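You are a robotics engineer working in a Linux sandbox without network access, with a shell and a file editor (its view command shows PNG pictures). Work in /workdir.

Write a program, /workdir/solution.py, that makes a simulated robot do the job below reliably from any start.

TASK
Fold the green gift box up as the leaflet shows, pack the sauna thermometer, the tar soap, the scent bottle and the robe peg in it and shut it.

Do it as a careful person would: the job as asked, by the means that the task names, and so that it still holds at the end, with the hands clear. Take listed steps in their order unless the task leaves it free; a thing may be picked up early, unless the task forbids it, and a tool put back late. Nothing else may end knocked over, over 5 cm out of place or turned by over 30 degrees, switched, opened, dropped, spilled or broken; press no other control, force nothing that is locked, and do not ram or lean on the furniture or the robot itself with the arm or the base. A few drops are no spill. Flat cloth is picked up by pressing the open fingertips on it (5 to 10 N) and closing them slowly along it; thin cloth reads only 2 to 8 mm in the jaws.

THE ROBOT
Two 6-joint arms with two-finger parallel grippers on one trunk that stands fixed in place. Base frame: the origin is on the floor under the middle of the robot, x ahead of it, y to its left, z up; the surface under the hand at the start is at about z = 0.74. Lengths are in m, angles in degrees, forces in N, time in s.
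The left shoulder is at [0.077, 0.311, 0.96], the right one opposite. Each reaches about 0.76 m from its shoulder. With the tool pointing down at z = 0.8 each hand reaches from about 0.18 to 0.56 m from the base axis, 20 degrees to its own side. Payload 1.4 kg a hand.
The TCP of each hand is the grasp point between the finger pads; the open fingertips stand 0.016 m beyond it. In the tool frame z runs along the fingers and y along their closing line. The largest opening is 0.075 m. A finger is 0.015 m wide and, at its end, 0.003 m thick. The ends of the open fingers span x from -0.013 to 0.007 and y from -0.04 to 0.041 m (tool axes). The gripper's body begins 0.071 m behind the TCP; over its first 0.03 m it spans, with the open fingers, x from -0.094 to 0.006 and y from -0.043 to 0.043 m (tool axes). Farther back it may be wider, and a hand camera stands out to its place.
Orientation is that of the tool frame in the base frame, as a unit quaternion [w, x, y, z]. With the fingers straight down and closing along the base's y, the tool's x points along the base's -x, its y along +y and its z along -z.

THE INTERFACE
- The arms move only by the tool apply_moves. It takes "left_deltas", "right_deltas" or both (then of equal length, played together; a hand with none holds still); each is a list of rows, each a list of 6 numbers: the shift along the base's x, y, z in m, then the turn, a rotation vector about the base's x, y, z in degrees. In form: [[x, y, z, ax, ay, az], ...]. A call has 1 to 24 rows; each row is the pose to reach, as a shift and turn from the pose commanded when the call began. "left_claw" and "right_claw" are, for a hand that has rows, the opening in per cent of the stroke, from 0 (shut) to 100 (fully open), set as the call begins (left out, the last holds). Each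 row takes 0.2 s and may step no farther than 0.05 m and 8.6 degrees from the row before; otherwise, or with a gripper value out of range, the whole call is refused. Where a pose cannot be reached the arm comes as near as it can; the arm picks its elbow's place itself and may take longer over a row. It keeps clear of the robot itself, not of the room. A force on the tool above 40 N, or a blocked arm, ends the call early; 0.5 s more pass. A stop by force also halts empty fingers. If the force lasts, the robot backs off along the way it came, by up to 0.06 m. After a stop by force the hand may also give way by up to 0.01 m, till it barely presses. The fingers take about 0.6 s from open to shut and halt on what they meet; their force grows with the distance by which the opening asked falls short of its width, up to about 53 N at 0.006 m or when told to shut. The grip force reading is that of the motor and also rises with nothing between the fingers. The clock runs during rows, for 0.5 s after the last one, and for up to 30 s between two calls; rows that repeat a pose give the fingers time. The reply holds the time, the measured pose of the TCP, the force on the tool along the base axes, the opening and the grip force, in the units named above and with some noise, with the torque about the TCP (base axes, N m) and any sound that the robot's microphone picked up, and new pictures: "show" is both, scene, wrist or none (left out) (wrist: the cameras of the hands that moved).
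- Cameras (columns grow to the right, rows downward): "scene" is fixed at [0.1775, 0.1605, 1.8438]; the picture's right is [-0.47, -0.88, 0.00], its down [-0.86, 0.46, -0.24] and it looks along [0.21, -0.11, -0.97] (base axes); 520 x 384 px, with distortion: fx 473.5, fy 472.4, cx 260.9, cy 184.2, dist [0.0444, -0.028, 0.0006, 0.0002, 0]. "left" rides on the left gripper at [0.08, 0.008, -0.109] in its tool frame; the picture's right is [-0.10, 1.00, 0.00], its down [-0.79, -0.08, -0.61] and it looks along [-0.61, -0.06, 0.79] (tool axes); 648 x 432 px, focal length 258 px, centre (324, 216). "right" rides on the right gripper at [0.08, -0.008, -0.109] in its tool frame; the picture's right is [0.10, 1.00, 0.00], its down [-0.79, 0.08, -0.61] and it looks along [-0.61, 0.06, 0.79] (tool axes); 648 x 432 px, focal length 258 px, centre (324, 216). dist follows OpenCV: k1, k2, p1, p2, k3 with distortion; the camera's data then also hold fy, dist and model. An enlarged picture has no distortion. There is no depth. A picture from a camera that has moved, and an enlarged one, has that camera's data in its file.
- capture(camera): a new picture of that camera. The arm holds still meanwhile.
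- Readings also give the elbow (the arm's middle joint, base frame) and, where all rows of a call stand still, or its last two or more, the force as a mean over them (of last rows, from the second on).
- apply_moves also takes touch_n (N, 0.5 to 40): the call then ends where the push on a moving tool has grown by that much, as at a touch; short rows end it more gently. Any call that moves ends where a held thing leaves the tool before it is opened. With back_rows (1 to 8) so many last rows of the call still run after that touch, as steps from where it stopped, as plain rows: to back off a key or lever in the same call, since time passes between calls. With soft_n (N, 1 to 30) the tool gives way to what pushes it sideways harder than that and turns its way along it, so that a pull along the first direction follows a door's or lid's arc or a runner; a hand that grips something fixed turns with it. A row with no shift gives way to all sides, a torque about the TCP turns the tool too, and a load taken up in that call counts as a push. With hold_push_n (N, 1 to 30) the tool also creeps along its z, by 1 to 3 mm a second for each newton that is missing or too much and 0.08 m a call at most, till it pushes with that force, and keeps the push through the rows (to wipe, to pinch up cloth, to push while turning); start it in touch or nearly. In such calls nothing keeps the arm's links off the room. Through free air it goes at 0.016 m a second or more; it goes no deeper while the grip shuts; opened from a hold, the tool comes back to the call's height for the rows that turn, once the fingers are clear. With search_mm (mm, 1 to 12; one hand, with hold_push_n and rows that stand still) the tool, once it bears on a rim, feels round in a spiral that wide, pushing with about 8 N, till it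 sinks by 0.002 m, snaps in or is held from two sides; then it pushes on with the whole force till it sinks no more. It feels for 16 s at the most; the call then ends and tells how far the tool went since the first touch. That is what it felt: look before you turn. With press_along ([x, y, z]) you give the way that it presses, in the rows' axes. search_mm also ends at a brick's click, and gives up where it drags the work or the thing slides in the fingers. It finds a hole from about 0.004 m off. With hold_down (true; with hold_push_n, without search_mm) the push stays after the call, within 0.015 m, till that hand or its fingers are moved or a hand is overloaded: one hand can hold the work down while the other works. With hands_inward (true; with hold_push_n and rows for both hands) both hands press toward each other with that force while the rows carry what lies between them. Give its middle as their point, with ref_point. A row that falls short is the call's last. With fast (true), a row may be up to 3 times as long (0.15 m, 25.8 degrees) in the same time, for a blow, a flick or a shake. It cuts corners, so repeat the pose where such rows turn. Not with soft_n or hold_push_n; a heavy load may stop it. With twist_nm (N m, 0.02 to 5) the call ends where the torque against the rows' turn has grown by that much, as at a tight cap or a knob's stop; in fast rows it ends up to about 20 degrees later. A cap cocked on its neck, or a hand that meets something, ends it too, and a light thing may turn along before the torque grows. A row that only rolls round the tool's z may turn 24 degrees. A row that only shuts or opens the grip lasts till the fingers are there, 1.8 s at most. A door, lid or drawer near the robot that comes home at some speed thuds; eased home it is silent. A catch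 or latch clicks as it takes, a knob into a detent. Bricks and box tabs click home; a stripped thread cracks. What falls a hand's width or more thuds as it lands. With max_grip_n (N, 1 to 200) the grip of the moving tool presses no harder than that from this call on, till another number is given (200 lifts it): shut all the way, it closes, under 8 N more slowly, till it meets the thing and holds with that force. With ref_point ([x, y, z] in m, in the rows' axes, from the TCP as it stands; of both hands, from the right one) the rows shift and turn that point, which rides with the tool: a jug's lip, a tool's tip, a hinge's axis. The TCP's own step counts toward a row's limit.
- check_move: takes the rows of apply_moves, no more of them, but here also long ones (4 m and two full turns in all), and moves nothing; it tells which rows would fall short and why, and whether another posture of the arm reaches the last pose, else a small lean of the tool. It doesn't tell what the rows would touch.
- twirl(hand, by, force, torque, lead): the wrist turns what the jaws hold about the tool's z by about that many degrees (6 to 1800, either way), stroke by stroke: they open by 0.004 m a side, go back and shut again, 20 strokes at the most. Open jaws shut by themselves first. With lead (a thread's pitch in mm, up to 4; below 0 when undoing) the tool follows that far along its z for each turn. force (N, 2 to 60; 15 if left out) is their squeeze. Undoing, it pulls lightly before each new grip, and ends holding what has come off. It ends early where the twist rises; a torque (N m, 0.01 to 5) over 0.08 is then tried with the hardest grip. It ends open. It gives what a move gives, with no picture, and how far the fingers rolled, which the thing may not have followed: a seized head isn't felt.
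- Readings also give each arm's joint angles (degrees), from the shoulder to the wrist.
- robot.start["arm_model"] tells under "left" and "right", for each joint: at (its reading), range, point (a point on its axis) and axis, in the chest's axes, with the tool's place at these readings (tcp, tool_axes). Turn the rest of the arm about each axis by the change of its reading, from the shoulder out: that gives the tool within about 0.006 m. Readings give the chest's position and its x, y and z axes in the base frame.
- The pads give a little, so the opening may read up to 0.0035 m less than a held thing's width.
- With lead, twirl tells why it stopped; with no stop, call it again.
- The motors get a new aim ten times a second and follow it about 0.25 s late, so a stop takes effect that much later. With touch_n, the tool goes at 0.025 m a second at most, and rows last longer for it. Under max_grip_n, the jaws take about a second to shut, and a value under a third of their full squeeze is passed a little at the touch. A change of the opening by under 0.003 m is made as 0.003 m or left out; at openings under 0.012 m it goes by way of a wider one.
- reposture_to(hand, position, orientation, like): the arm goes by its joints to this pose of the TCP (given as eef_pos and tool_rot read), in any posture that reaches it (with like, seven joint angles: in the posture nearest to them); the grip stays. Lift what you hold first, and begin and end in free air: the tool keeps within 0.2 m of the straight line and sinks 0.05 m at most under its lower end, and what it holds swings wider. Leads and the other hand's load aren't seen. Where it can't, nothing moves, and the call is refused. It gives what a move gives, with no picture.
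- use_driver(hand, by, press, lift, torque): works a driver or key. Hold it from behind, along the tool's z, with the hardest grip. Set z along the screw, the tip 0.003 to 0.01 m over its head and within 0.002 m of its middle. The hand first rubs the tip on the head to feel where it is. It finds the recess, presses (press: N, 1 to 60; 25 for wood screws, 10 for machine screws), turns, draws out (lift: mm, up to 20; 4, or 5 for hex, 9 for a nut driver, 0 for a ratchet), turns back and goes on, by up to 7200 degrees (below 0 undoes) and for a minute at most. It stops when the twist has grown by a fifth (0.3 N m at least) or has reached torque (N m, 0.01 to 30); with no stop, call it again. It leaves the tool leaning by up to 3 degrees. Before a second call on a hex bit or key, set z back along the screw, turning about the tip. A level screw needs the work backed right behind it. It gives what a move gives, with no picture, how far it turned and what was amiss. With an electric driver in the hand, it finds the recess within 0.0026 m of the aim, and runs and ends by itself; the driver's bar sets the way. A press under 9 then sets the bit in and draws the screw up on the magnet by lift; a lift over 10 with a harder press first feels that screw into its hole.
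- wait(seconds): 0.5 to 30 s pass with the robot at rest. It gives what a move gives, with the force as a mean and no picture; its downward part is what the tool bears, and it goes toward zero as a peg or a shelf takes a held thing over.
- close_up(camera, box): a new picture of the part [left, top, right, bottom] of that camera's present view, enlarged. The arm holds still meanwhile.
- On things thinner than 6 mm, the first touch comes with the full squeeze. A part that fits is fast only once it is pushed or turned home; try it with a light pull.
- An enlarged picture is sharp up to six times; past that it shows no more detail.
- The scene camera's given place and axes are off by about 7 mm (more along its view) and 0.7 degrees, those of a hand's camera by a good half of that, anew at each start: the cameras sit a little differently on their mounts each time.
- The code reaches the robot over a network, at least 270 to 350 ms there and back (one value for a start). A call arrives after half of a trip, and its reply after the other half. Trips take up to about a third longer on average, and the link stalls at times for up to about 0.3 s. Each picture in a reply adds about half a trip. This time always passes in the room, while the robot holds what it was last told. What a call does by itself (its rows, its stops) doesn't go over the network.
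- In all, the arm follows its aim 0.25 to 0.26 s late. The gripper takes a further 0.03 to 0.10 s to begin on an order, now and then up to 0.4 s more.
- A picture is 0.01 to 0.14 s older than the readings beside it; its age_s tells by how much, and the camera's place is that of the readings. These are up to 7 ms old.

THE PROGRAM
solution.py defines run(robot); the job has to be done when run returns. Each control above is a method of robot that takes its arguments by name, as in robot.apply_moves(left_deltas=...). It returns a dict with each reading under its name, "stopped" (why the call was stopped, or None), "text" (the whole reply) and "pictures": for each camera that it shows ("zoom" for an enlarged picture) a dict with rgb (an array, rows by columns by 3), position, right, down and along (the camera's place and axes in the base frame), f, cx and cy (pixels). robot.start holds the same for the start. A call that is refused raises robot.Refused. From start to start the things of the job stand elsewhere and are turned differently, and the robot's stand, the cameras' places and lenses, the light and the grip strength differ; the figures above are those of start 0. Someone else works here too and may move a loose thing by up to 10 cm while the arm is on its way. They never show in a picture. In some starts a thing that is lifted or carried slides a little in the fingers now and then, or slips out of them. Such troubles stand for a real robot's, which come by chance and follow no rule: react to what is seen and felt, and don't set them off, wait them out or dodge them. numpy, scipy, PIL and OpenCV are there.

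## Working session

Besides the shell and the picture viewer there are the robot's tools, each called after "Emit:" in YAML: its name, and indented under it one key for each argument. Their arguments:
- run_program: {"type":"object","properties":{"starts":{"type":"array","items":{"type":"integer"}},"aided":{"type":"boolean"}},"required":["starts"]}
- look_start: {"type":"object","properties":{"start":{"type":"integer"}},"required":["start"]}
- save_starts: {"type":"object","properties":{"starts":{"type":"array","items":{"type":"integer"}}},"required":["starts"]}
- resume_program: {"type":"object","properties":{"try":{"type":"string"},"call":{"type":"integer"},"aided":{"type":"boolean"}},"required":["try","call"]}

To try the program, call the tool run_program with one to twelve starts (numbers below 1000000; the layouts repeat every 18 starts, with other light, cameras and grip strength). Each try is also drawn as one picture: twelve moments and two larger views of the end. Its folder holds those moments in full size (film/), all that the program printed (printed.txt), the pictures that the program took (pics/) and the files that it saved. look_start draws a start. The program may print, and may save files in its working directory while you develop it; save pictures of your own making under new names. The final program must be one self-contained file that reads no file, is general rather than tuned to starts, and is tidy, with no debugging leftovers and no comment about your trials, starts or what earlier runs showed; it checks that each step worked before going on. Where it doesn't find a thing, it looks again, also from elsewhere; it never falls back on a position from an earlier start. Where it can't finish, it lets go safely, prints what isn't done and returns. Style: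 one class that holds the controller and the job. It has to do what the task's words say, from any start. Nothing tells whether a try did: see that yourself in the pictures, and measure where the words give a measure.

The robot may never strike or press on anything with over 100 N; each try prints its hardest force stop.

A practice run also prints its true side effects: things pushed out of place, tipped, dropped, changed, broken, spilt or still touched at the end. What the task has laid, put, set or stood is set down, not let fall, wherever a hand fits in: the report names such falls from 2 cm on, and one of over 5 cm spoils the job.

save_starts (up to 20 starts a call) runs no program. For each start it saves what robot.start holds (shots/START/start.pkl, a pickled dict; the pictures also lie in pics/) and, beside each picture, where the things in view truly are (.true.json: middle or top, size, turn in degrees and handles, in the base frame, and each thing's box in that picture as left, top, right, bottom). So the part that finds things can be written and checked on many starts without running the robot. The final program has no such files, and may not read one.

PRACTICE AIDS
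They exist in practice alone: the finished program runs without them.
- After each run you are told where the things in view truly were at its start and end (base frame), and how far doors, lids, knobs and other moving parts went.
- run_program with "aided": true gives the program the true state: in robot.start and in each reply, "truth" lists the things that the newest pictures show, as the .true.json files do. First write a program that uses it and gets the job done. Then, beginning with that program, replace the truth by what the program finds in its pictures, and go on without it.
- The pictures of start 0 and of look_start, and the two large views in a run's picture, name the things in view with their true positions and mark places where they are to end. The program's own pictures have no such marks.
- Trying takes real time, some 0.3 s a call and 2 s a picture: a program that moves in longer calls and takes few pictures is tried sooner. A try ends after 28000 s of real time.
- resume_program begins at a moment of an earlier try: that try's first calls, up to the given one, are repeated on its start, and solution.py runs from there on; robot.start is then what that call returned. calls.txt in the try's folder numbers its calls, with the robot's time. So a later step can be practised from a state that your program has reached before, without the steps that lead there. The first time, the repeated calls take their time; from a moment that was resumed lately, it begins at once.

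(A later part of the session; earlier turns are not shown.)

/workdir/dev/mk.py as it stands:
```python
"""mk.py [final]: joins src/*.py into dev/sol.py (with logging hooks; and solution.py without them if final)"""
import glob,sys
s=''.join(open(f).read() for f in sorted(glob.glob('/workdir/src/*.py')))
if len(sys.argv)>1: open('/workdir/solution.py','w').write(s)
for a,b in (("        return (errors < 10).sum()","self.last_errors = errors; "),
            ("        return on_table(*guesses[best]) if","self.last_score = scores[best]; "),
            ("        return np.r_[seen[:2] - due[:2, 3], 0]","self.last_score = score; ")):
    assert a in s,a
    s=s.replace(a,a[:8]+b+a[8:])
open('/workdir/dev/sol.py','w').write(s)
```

```bash
cd /workdir; ls; wc -l src/*.py
```

```text
bak
dev
pics
runs
shots
solution.py
src
start0
tools
view
   369 src/10_head.py
   337 src/20_arms.py
   359 src/30_see.py
    92 src/35_things.py
   306 src/40_handle.py
   327 src/50_fold.py
    95 src/60_lid.py
    89 src/70_job.py
     4 src/90_run.py
  1978 total
```

```bash
cd /workdir; cat src/20_arms.py
```

```text
class Unfinished(Exception):
    """A part of the job that can't be done."""


class BoxPacker:
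    """The arms' controller, the seeing and the job."""

    def __init__(self, robot):
        self.robot = robot
        self.reply = robot.start
        self.box = None
        self.angles = dict.fromkeys(PANELS, 0.)
        self.loose = []
        self.clicks = 0
        self.leaflet = None
        self.things = {}
        self.bare = np.zeros(GRID.shape[:2], bool)
        self.set_up_arms(mirrored=False)

    # ------------------------------------------------------------------ the arms' model

    def set_up_arms(self, mirrored):
        """Builds the arms' models from what the robot tells of itself."""
        start = self.robot.start
        self.mirrored = mirrored
        self.flip = MIRROR if mirrored else np.eye(4)
        chest = self.flip @ pose(np.array(start['chest axes']).T, start['chest position'])
        self.arms = {}
        for hand, name in zip((L, R), (R, L) if mirrored else (L, R)):
            model = start['arm_model'][name]
            points = apply(chest, np.array(model['point'])[JOINTS])
            axes = np.array([unit(chest[:3, :3] @ model['axis'][j]) for j in JOINTS]) * self.flip[1, 1]
            twists = np.zeros((6, 4, 4))
            twists[:, :3, :3] = np.cross(np.eye(3), axes[:, None])
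            twists[:, :3, 3] = np.cross(points, axes)
            left, _, right = np.linalg.svd(np.array(model['tool_axes']).T)
            self.arms[hand] = arm = SimpleNamespace(
                name=name, points=points, axes=axes, twists=twists, zero=np.array(model['at'])[JOINTS],
                limits=np.array(model['range'], float)[JOINTS], offset=np.zeros(6), base=np.eye(4), mount=MOUNT[hand],
                tcp=chest @ pose(left @ right, model['tcp']) @ self.flip,
                white=start['pictures'][name]['rgb'][350:420, 240:400].mean((0, 1)))
            arm.limits[2, 0] = LEAST_ELBOW
            arm.home = arm.zero
            arm.home = self.solve(hand, tool([.33, .25 * SIDE[hand], .88]))
        self.take_reply(self.reply)
        self.restart()

    def chain(self, hand, joints):
        """The TCP's pose, and each joint's place and axis, at these joint angles."""
        arm = self.arms[hand]
        sin, cos = sincos((joints - arm.zero)[:, None, None])
        frames = [np.eye(4)]
        for step in np.eye(4) + sin * arm.twists + (1 - cos) * arm.twists @ arm.twists:
            frames.append(frames[-1] @ step)
        frames = np.array(frames)
        points = (frames[1:, :3, :3] @ arm.points[..., None])[..., 0] + frames[1:, :3, 3]
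        return frames[6] @ arm.tcp, points, (frames[1:, :3, :3] @ arm.axes[..., None])[..., 0]

    def forward(self, hand, joints):
        return self.arms[hand].base @ self.chain(hand, joints)[0] @ TIP

    def solve(self, hand, goal, joints=None, spare=2, give=(.002, 12)):
        """The joint angles that bring the hand to a pose, or None; at a joint's limit it may be off by give."""
        arm = self.arms[hand]
        goal = inverse(arm.base) @ goal
        low, high = (arm.limits + arm.offset[:, None] + [spare, -spare]).T
        joints, step = arm.home if joints is None else joints, np.zeros(6)
        for _ in range(40):
            joints = np.clip(joints + step, low, high)
            tcp, points, axes = self.chain(hand, joints)
            tip = tcp @ TIP
            error = np.r_[goal[:3, 3] - tip[:3, 3], .04 * np.radians(rotvec(goal @ inverse(tip)))]
            slopes = np.c_[np.cross(axes, tip[:3, 3] - points), .04 * axes]
            while True:
                step = np.degrees(np.linalg.solve(slopes @ slopes.T + 5e-5 * np.eye(6), slopes @ error))
                blocked = (step > 0) & (joints >= high) | (step < 0) & (joints <= low)
                if not blocked.any():
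                    break
                slopes[blocked] = 0
            if np.abs(step).max() < .005:
                break
            step *= min(1, 20 / np.abs(step).max())
        return joints if np.less(apart(tip, goal), give).all() else None

    def loads(self, hand, joints, wrench):
        """The joints' torques under a wrench at the fingertips, and how far the hand's weight bends them."""
        tcp, points, axes = self.chain(hand, joints)
        torques = np.cross(axes, (tcp @ TIP)[:3, 3] - points) @ wrench[:3] + axes @ wrench[3:]
        lever = points[4] + apply(tcp, [-.044, 0, -.1]) - 2 * points[3]
        return torques, np.eye(6)[3] * GEAR_GIVE[3] * (axes[3] @ np.cross(lever, -6.87 * Z))

    def ahead(self, hand, joints, wrench, lean=0):
        """The joint angles to ask for, so that the soft arm comes to the given ones and exerts the wrench."""
        torques, sag = self.loads(hand, joints, wrench)
        return joints - self.arms[hand].offset + torques * (MOTOR_GIVE + GEAR_GIVE) + (BAND + PLAY) * lean - sag - DROOP

    def command(self, hand, *aim):
        return self.chain(hand, self.ahead(hand, *aim))[0]

    def posture(self, hand):
        """The joint angles as read, less their give, and the pose's small rest beyond the model."""
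        arm = self.arms[hand]
        torques, sag = self.loads(hand, arm.read_joints, arm.wrench)
        joints = arm.read_joints + sag - PLAY * arm.lean - GEAR_GIVE * torques
        return joints, inverse(self.chain(hand, arm.read_joints)[0]) @ arm.read

    def placed(self, hand, posture):
        """Where the TCP truly is in a posture."""
        arm = self.arms[hand]
        return arm.base @ self.chain(hand, posture[0] + arm.offset)[0] @ posture[1]

    def tip(self, hand):
        return self.placed(hand, self.posture(hand)) @ TIP

    def goal(self, hand):
        return self.forward(hand, self.arms[hand].joints)

    def body(self, hand, joints):
        """Spheres that cover the hand and the forearm."""
        tcp, points, _ = self.chain(hand, joints)
        links = np.r_[np.linspace(points[4], points[3], 3), np.linspace(points[3], points[2], 6)[1:]]
        return np.r_[np.c_[apply(tcp @ TIP, SPHERES[:, :3]), SPHERES[:, 3]], np.c_[links, np.full(8, .036)]]

    def off_platform(self, hand, joints):
        """How far a hand is from the robot's platform and from its own shoulder and upper arm."""
        centres, radii = np.split(self.body(hand, joints), [3], 1)
        shoulder = np.linalg.norm(centres - SHOULDER[hand] - Z * .19, axis=1) - .062
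        upper_arm = np.linspace(*self.chain(hand, joints)[1][1:3], 10)[:7]
        gaps = np.linalg.norm(centres[:, None] - upper_arm, axis=2).min(1) - .04
        gaps[len(SPHERES):] = np.inf
        return (np.min([to_block(centres, *PLATFORM), shoulder, gaps], 0) - radii[:, 0]).min()

    def off_leaflet(self, spheres):
        if self.leaflet is None:
            return 1
        return (to_block(apply(inverse(self.leaflet), spheres[:, :3]), *LEAFLET) - spheres[:, 3]).min()

    def clearance(self, hand, joints):
        return min(self.off_platform(hand, joints), self.off_leaflet(self.body(hand, joints)))

    def leeway(self, hand, goal):
        """How much room a hand has at a pose, or -1 if it can't get there."""
        joints = self.solve(hand, goal, spare=5, give=(.002, .1))
        return -1 if joints is None or joints[2] > 152 else self.clearance(hand, joints)

    def reaches(self, hand, goal, room=.012):
        return self.leeway(hand, goal) > room

    # ------------------------------------------------------------------ moving

    def take_reply(self, reply):
        """Notes the readings and the clicks of a reply."""
        self.reply = reply
        self.clicks += reply.get('text', '').count('click')
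        for arm in self.arms.values():
            real, *vector = unit(reply[arm.name + '_tool_rot'])
            turn = rotation(unit(vector) * 2 * heading([real, np.linalg.norm(vector)]))
            arm.read = self.flip @ pose(turn, reply[arm.name + '_eef_pos']) @ self.flip
            arm.read_joints = np.array(reply[arm.name + '_joint angles'])[JOINTS]
            arm.width = reply[arm.name + '_grip_width']

    def restart(self):
        """Takes the measured poses for the commanded ones, as the robot does after a stop."""
        for hand, arm in self.arms.items():
            arm.asked, arm.wrench, arm.lean = arm.read, np.zeros(6), np.zeros(6)
            arm.joints = self.posture(hand)[0] + arm.offset

    def anchor(self, hand):
        """Makes the commanded pose known again by asking for it outright."""
        arm = self.arms[hand]
        asked = self.command(hand, arm.joints, np.zeros(6), arm.lean)
        real = self.flip @ asked @ self.flip
        turn = rotvec(real)
        sin, cos = sincos(np.linalg.norm(turn) / 2)
        try:
            self.take_reply(self.robot.reposture_to(
                hand=arm.name, position=real[:3, 3].tolist(), orientation=[cos, *(sin * unit(turn)).tolist()],
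                like=self.reply[arm.name + '_joint angles']))
            arm.asked = arm.read if self.reply['stopped'] else asked
        except self.robot.Refused:
            pass

    def deltas(self, hand, frames):
        arm = self.arms[hand]
        first = self.flip @ arm.asked @ self.flip
        rows = [self.flip @ frame @ self.flip for frame in frames]
        return [np.r_[row[:3, 3] - first[:3, 3], rotvec(row @ inverse(first))].tolist() for row in rows]

    def move(self, ways, jaws=None, grip=None, step=.015, turn=6, ramp=6, hold=0, by_joints=False):
        """Moves hands together through their lists of aims, each a pose or a pose with a wrench.

        jaws gives the openings and grip the squeeze. A row is at most step long, turns by turn and
        changes the force by ramp; hold rows stand still at the end.
        """
        paths = {hand: [(self.arms[hand].joints, self.arms[hand].wrench)] for hand in ways}
        for index in range(max(map(len, ways.values()))):
            legs, count = {}, 1
            for hand, way in ways.items():
                aim = way[min(index, len(way) - 1)]
                end, wrench = aim if isinstance(aim, tuple) else (aim, np.zeros(6))
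                joints, before = paths[hand][-1]
                start = self.forward(hand, joints)
                distance, angle = apart(start, end)
                count = max(count, distance / step, angle / turn, np.linalg.norm(wrench - before) / ramp)
                legs[hand] = joints, start, end, before, wrench
            count = int(np.ceil(count - .01))
            for hand, (first, start, end, before, wrench) in legs.items():
                last = self.solve(hand, end) if by_joints else first
                for part in np.arange(1, count + 1) / count:
                    if not by_joints:
                        last = self.solve(hand, blend(start, end, part), last, give=(.004, 15))
                    if last is None:
                        raise RuntimeError(f'a pose is out of the {self.arms[hand].name} hand\'s reach')
                    joints = first + (last - first) * part if by_joints else last
                    paths[hand].append((joints, before + (wrench - before) * part))
        options = {self.arms[hand].name + '_claw': float(np.clip(100 * width / STROKE, 0, 100))
                   for hand, width in (jaws or {}).items()}
        if grip:
            options['max_grip_n'] = grip
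        self.send({hand: path[1:] + path[-1:] * hold for hand, path in paths.items()}, options)

    def send(self, paths, options):
        """Plays paths of joint angles and wrenches on the robot; a stop raises a RuntimeError."""
        rows = {hand: [self.arms[hand].asked] for hand in paths}
        for points in zip(*paths.values()):
            ahead = {}
            for hand, (joints, wrench) in zip(paths, points):
                arm = self.arms[hand]
                arm.lean = np.clip(arm.lean + (joints - arm.joints) / .25, -1, 1)
                arm.joints, arm.wrench = joints, wrench
                ahead[hand] = self.command(hand, joints, wrench, arm.lean)
            count = 1 + int(np.max([np.divide(apart(rows[hand][-1], ahead[hand]), (.048, 8.3)) for hand in rows]))
            for hand, row in rows.items():
                row += [blend(row[-1], ahead[hand], part / count) for part in range(1, count + 1)]
        total = len(rows[hand]) - 1
        for part in np.array_split(np.arange(total) + 1, -(-total // 24)):
            for hand, row in rows.items():
                arm = self.arms[hand]
                options[arm.name + '_deltas'] = self.deltas(hand, [row[index] for index in part])
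                arm.asked = row[part[-1]]
            self.take_reply(self.robot.apply_moves(**options))
            if self.reply['stopped'] or 'out of reach' in self.reply['text']:
                self.restart()
                raise RuntimeError(self.reply['stopped'] or 'a hand fell short of its pose')

    def go(self, hand, *aims, jaw=None, **options):
        self.move({hand: aims}, None if jaw is None else {hand: jaw}, **options)

    def raised(self, hand, frame, height):
        """The pose lifted to this height over the table, or as far toward it as the arm reaches."""
        for part in (1, .7, .4):
            higher = lifted(frame, max(0, TABLE + height - frame[2, 3]) * part)
            if self.solve(hand, higher) is not None:
                return higher
        return frame

    def route(self, hand, goal, height, aside, count):
        """Poses that lead a hand to its goal at a height, clear of the leaflet and the platform."""
        way = [self.raised(hand, end, height) for end in (self.goal(hand), goal)]
        first, last = (self.solve(hand, end) for end in way)
        if first is None or last is None:
            raise RuntimeError(f'a pose is out of the {self.arms[hand].name} hand\'s reach')
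        room = min(.03, self.clearance(hand, first), self.clearance(hand, last)) - .004
        for joints in np.linspace(first, last, count)[1:-1]:
            stop = self.raised(hand, shift(0, aside * SIDE[hand], 0) @ self.forward(hand, joints), height)
            inward = unit((SHOULDER[hand] - stop[:3, 3]) * [1, 1, 0])
            detours = [shift(*inward * far + Z * up) @ stop for up in (0, .04, .08)
                       for far in (0, .02, -.02, .04, -.04, .06, .08, .1, .13, .16)]
            free = next((detour for detour in detours if self.reaches(hand, detour, room)), None)
            way.insert(-1, max(detours, key=partial(self.leeway, hand)) if free is None else free)
        return way + [goal]

    def between(self, *poses):
        """The gap between the left and the right arm at these poses."""
        joints = list(map(self.solve, SIDE, poses))
        if any(part is None for part in joints):
            return 0
        left, right = map(self.body, SIDE, joints)
        return (np.linalg.norm(left[:, None, :3] - right[:, :3], axis=2) - left[:, 3:] - right[:, 3]).min()

    def headroom(self):
        """How high a hand must be to pass over the front panels."""
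        end = apply(panel_frames(self.angles)['inner wall'], [0, -.186, 0])
        return end[2] + .035 * (self.angles['front wall'] > 35)

    def travel(self, goals, jaws=None, height=.09, **options):
        """Takes hands to their poses over everything that lies on the table, and round each other."""
        height = max(height, self.headroom())
        count = max(6, *(int(apart(self.goal(hand), goal)[0] / .05) for hand, goal in goals.items()))
        for aside in (0, .025, .05):
            routes = {hand: self.route(hand, goal, height, aside, count) for hand, goal in goals.items()}
            if len(routes) < 2 or min(map(self.between, routes[L][1:-2], routes[R][1:-2])) > .025:
                break
        self.move(routes, jaws, **{'grip': 200, 'step': .04, 'turn': 7.5, 'by_joints': True, **options})

    @staticmethod
    def rest(hand):
        return tool([.3, .42 * SIDE[hand], .93])

    def park(self, *hands):
        self.travel({hand: self.rest(hand) for hand in hands})

    def let_go(self):
        """Opens both hands a little, draws them back and makes their poses known again."""
        for opening in (.02, 0, 0):
            free = []
            for hand, arm in self.arms.items():
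                with suppress(RuntimeError):
                    self.go(hand, self.goal(hand), jaw=arm.width + opening, grip=200, hold=1)
                with suppress(RuntimeError):
                    back = self.goal(hand) @ shift(0, 0, -.03)
                    self.go(hand, back, self.raised(hand, back, .11), step=.02)
                    free.append(hand)
            if len(free) == 2:
                with suppress(RuntimeError):
                    for hand in free:
                        self.anchor(hand)
                    return self.park(L, R)

    def wait(self, seconds):
        self.take_reply(self.robot.wait(seconds=seconds))

    def photo(self, hand, level=0):
        """A picture from a hand's camera of what lies at a level over the table, white-balanced on the grey gripper."""
        arm = self.arms[hand]
        rgb = self.straightened(hand, self.robot.capture(camera=arm.name)['pictures'][arm.name])
        return SimpleNamespace(hand=hand, rgb=rgb, posture=self.posture(hand), width=arm.width, level=level)

    def straightened(self, hand, picture):
        white = self.arms[hand].white
        rgb = picture['rgb'] * (white[1] / white)
        return np.ascontiguousarray(rgb[:, ::-1] if self.mirrored else rgb, np.float32)

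    def camera(self, photo):
        return lifted(self.placed(photo.hand, photo.posture), -photo.level) @ self.arms[photo.hand].mount
```

```bash
cd /workdir; cp solution.py bak/solution_drop_harness.py; python3 dev/mk.py final; wc -l solution.py; ls runs/130_start330; sed -n 130,150p runs/130_start330/calls.txt | cut -c1-600
```

```text
1978 solution.py
calls.txt
end.pkl
film
film.png
log.txt
pics
printed.txt
s0.pkl
s1.pkl
s2.pkl
shots.pkl
solution.py
130 326.3 s apply_moves
131 328.4 s apply_moves
132 332.3 s apply_moves
133 332.6 s capture
134 333.2 s capture
135 339.1 s apply_moves
136 339.4 s capture
137 342.7 s apply_moves
138 344.0 s apply_moves
139 345.2 s apply_moves
140 347.9 s apply_moves
141 350.6 s apply_moves
142 355.3 s apply_moves
143 355.7 s capture
144 356.3 s capture
145 359.9 s apply_moves
146 360.3 s capture
147 360.8 s capture
148 365.4 s apply_moves
149 365.7 s capture
150 368.1 s apply_moves
```

```bash
cd /workdir; cat dev/har.py; cat dev/mk.py; cat tools/wl tools/sm tools/lg
```

```text
"""development harness: logging, truth, checkpoints"""
import sys, pickle, time, os, traceback
sys.path.insert(0,'/workdir/dev')
from sol import *
np.set_printoptions(precision=4,suppress=True,linewidth=200,formatter={'int':str})
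TN={'front wall':'front wall','wall top':'wall top','inner wall':'inner wall','back wall':'back wall','lid':'lid','lid flap':'flap'}
for a,b in (('right','near'),('left','far')):
    for k in ('side','front ear','back ear'): TN[f'{a} {k}']=f'{b} {k}'
    TN[f'{a} lid wing']=f'{b} wing'
def short(k): return 'front' if k=='front wall' else ''.join(w[0] for w in k.split()) if ' ' in k else k
class Wrap:
    def __init__(s,robot): s._r=robot; s.n=0; s.start=robot.start; s.Refused=robot.Refused; s.truth={}; s.fresh=set(); s.f=open('log.txt','w'); s.t=robot.start.get('t',0); s.note(robot.start)
    def note(s,r):
        T=r.get('truth') or []
        if T: s.fresh=set()
        for t in T: k=t['name'].replace('green gift box ',''); s.truth[k]=t; s.fresh.add(k)
        s.t=r.get('t',s.t)
    def log(s,*a): print(f'[{s.n} {s.t:.0f}s]',*a,file=s.f,flush=True)
    def __getattr__(s,k):
        f=getattr(s._r,k)
        def g(**a):
            s.n+=1; r=f(**a); s.note(r)
            if k in('apply_moves','wait','reposture_to'):
                ex=[l for l in r['text'].split('\n') if not l.startswith(('t:','left_','right_','chest','left joints','right joints','stops so far'))]
                if ex: s.log('TEXT',ex,'rows',len(a.get('left_deltas',a.get('right_deltas',[]))),where())
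            return r
        return g
def where(): return '>'.join(f'{f.name}:{f.lineno}' for f in traceback.extract_stack() if f.filename.endswith('sol.py') and f.name not in('send','move','go','run','attempt','insist'))
class Dev(BoxPacker):
    def __init__(s,robot,src=None):
        w=Wrap(robot); s.shots=[]; s.W=np.eye(4)
        if src:
            d=pickle.load(open(f'/workdir/runs/{src}.pkl','rb')); w.n=d.pop('_n'); t=d.pop('_truth'); t.update(w.truth); w.truth=t
            s.__dict__.update(d); s.robot=w; fix(s)
        else: super().__init__(w)
    def log(s,*a): s.robot.log(*a)
    def mark(s,tag):
        d={k:v for k,v in s.__dict__.items() if k not in('robot','shots')}; d['_n']=s.robot.n; d['_truth']=s.robot.truth
        d['reply']={k:v for k,v in s.reply.items() if k!='pictures'}
        pickle.dump(d,open(tag+'.pkl','wb')); s.log('MARK',tag)
    def tangles(s):
        o={}
        for k,v in TN.items():
            if s.mirrored: v=v.replace('near','@').replace('far','near').replace('@','far')
            if k in s.robot.truth: o[v]=s.robot.truth[k]['now']
        return o
    def tbox(s,raw=False):
        T=s.robot.truth; b=T['green gift box']; ang={v:T[k]['now'] for k,v in TN.items() if k in T}; F=panel_frames(ang)
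        P=[[0,0]];Q=[b['centre'][:2]]; B=on_table(*b['centre'][:2],b['yaw'])
        for k,v in TN.items():
            if k in s.robot.fresh and 'ear' not in k and 'wing' not in k:
                P.append(apply(F[v],PANELS[v].pivot)[:2]); Q.append(T[k]['pivot'][:2])
        if len(P)>2:
            P=np.array(P);Q=np.array(Q); p=P-P.mean(0);q=Q-Q.mean(0); a=heading([(p*q).sum(),(p[:,0]*q[:,1]-p[:,1]*q[:,0]).sum()])
            B=on_table(*(Q.mean(0)-rotation(Z*a)[:2,:2]@P.mean(0)),a)
        if s.mirrored: B=MIRROR@B@np.diag([-1.,1,1,1])
        return B if raw else s.W@B
    def tthing(s,k):
        t=s.robot.truth[k]; T=pose(rotation(Z*t['yaw']),t['centre'])
        return s.W@s.flip@T@s.flip
    def align(s): s.W=s.box@inverse(s.tbox(True)); s.log('align',s.W[:2,3]*1000,round(heading(s.W[:,0]),2))
    def photo(s,hand,level=0):
        p=super().photo(hand,level); aided=bool(s.robot.truth)
        s.shots.append(dict(level=level,hand=hand,rgb=cv2.imencode('.jpg',np.clip(p.rgb+.5,0,255).astype(np.uint8),[cv2.IMWRITE_JPEG_QUALITY,97,cv2.IMWRITE_JPEG_SAMPLING_FACTOR,cv2.IMWRITE_JPEG_SAMPLING_FACTOR_444])[1],posture=p.posture,where=where(),n=s.robot.n,cam=s.camera(p),box=s.box,angles=dict(s.angles),loose=list(s.loose),
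            goal=s.goal(hand),tip=s.tip(hand),dq=p.posture[0]+s.arms[hand].offset-s.arms[hand].joints,lean=s.arms[hand].lean,width=s.arms[hand].width,
            **(dict(tbox=s.tbox(True),tangles=s.tangles(),truth=dict(s.robot.truth),fresh=set(s.robot.fresh)) if aided else {})))
        return p
    USE_TRUTH=False
    def state(s,a=None):
        a=a or s.tangles(); B=s.tbox()
        return f"box {B[0,3]:.3f},{B[1,3]:.3f},{heading(B[:,0])%360:.0f} "+' '.join(f'{short(k)}={v:.0f}' for k,v in a.items() if abs(v)>.5)
    def trace(s,tag):
        if s.robot.truth: s.log(tag,s.state(),'e',*[((s.tip(h)-s.goal(h))[:3,3]@s.box[:3,:3]*1000).round().astype(int) for h in (L,R)])
    watch=None
    def send(s,paths,options):
        try: super().send(paths,options)
        finally:
            if 'travel' not in where():
                w=where().split('>'); w=(['dev:0']+[x for x in w if x and not x.startswith(('go_front','step','<lambda','achieve','hold_down','lift_off'))])[-1]; extra=''
                if s.robot.truth and s.box is not None:
                    a=s.tangles(); old=getattr(s,'was',{}); s.was=a
                    extra=' '.join(f'{short(k)}={v:.0f}' for k,v in a.items() if abs(v-old.get(k,0))>1.5 or k in (s.watch or ()))+' b'+str((inverse(s.box)@s.tbox())[:2,3].__mul__(1000).round().astype(int))
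                s.log('~',w[:4]+w.split(':')[1][-2:],extra,*[f"{h[0]}{((s.tip(h)-s.goal(h))[:3,3]@s.box[:3,:3]*1000).round().astype(int)}w{s.arms[h].width*1000:.0f}F{np.linalg.norm(s.reply[s.arms[h].name+'_contact_force']):.0f}" for h in paths if s.box is not None])
    def note(s,t): s.log('TROUBLE',t,'|','>'.join(f'{f.name}:{f.lineno}' for f in traceback.extract_tb(t.__traceback__)))
    def calibrate(s,photos,most):
        r=super().calibrate(photos,most); e=np.sort(s.last_errors); s.log('cal',len(e),r,e[[len(e)//2,-2,-1]].round(1))
        if s.robot.truth: s.align()
        return r
    clicks=0; loose=[]
    def measure(s,photos,names):
        before=s.box; super().measure(photos,names); aided=bool(s.robot.truth)
        if not aided:
            if names!=(): s.log('seen',f"{s.box[0,3]:.3f},{s.box[1,3]:.3f},{heading(s.box[:,0])%360:.0f}",' '.join(f'{short(k)}={v:.0f}' for k,v in s.angles.items() if k in names))
            return
        d=inverse(s.tbox())@s.box; a=s.tangles(); e=f'{d[0,3]*1000:.0f},{d[1,3]*1000:.0f},{heading(d[:,0]):.1f}'
        if names==():
            if np.linalg.norm(d[:2,3])>.004: s.log('check err',e)
            if s.USE_TRUTH: s.box=s.tbox()
            return
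        last=getattr(s,'shown',{}); s.shown=a; B=s.tbox()
        s.log(f'seen {B[0,3]:.3f},{B[1,3]:.3f},{heading(B[:,0])%360:.0f} e{e}',' '.join(f'{short(k)}={v:.0f}'+(f'({s.angles[k]-v:+.0f})' if abs(s.angles[k]-v)>2.5 else '') for k,v in a.items() if k in names and (abs(v-last.get(k,0))>2 or abs(s.angles[k]-v)>3.5)))
        if s.USE_TRUTH: s.box=s.tbox(); s.angles.update(a)
    def find_thing(s,name,photos,*around):
        F=super().find_thing(name,photos,*around); e=''
        if F is not None and name in s.robot.truth: d=inverse(s.tthing(name))@F; e=f"err {d[0,3]*1000:.0f},{d[1,3]*1000:.0f},{heading(d[:,0]):.0f} at {F[0,3]:.2f},{F[1,3]:.2f} tilt {s.robot.truth[name]['tilt']}"
        s.log('thing',name[-6:],len(photos),f'{s.last_score:.2f}',e); return F
    def slip(s,name,hand,grip):
        v=super().slip(name,hand,grip); s.log('slip',round(s.last_score,2),(v@s.box[:3,:3]*1000).round(1)); return v
    def play(s,last=99,first=None):
        first=getattr(s,'step',0) if first is None else first
        for i,step in enumerate(s.steps().values()):
            if first<=i<=last: s.step=i; s.insist(step); s.step=i+1; s.mark(f's{i}')
    def save(s):
        s.mark('end')
        pickle.dump(s.shots,open('shots.pkl','wb'))
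def fix(b):
    for p in getattr(b,'overview',[]): p.__dict__.setdefault('level',0)
    for a in b.arms.values(): a.limits[2,0]=LEAST_ELBOW
def load(run,tag='end'):
    d=pickle.load(open(f'/workdir/runs/{run}/{tag}.pkl','rb')); b=Dev.__new__(Dev); b.__dict__.update(d); fix(b)
    S=pickle.load(open(f'/workdir/runs/{run}/shots.pkl','rb'))
    for x in S: x['rgb']=cv2.imdecode(x['rgb'],1).astype(np.float32)
    return b,[SimpleNamespace(**{'level':0,**x}) for x in S]
def source(robot):
    import glob,re
    t=robot.start['t']
    if t<1: return None
    for f in sorted(glob.glob('/workdir/runs/*/log.txt'))[::-1]:
        for m in list(re.finditer(r'^\[\d+ (\d+)s\] MARK (\w+)',open(f).read(),re.M))[::-1]:
            if abs(int(m[1])-t)<3:
                p=f[14:-7]+m[2]; r=pickle.load(open(f'/workdir/runs/{p}.pkl','rb'))['reply']
                if all(np.abs(np.subtract(r[k],robot.start[k])).max()<.002 for k in('left_eef_pos','right_eef_pos')): return p
    raise Exception('no checkpoint')
def guarded(robot,job,src=None,cls=Dev):
    src=src or source(robot)
    b=cls(robot,src)
    try: job(b)
    except Exception: b.log(traceback.format_exc()); print(traceback.format_exc().split('\n')[-2])
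    finally: b.save()
"""mk.py [final]: joins src/*.py into dev/sol.py (with logging hooks; and solution.py without them if final)"""
import glob,sys
s=''.join(open(f).read() for f in sorted(glob.glob('/workdir/src/*.py')))
if len(sys.argv)>1: open('/workdir/solution.py','w').write(s)
for a,b in (("        return (errors < 10).sum()","self.last_errors = errors; "),
            ("        return on_table(*guesses[best]) if","self.last_score = scores[best]; "),
            ("        return np.r_[seen[:2] - due[:2, 3], 0]","self.last_score = score; ")):
    assert a in s,a
    s=s.replace(a,a[:8]+b+a[8:])
open('/workdir/dev/sol.py','w').write(s)
#!/bin/bash
# wl run from to : watch lines between two call numbers
awk -v a=$2 -v b=$3 '{n=substr($1,2)+0} n>=a && n<=b' /workdir/runs/$1/log.txt | sed 's/ [0-9]*s\] ~//; s/^\[//; s/achieve:[0-9]*>//g; s/  */ /g' | cut -c1-${W:-170}
#!/bin/bash
# sm [run prefix] : one-glance summary
r=${1:-$(ls /workdir/runs | tail -1 | cut -c1-3)}
for d in /workdir/runs/${r}*; do echo "== $(basename $d) $(grep MARK $d/log.txt | sed 's/\[\([0-9]*\) .*MARK \(.*\)/\2@\1/' | tr '\n' ' ')"; grep "TROUBLE\|Unfinished\|Error\|thud\|crack" $d/log.txt | grep -v "^  " | sed 's/achieve:[0-9]*>//g; s/attempt:[0-9]*>//g; s/<lambda>:[0-9]*>//g; s/>go:[0-9]*//; s/>move:[0-9]*>send:[0-9]*//; s/; the commanded pose is now the measured one//' | cut -c1-${W:-170} | head -${N:-8}; done
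#!/bin/bash
# lg [run prefix] : compact logs of the last run
r=${1:-$(ls /workdir/runs | tail -1 | cut -c1-3)}
for d in /workdir/runs/${r}*; do echo "== $(basename $d)"; grep -v "^  \|Traceback\|^$\| align \|MARK\|${T:-\] ~ }" $d/log.txt | sed 's/array//g; s/achieve:[0-9]*>//g; s/<lambda>:[0-9]*>//g; s/>go:[0-9]*//; s/>move:[0-9]*>send:[0-9]*//; s/out of reach, approached as far as the arm can: //' | grep -v "${V:-ZZZZ}" | cut -c1-${W:-200} | tail -${N:-70}; grep MARK $d/log.txt | sed 's/\[\([0-9]*\) .*MARK \(.*\)/\2@\1/' | tr '\n' ' '; echo; done
```

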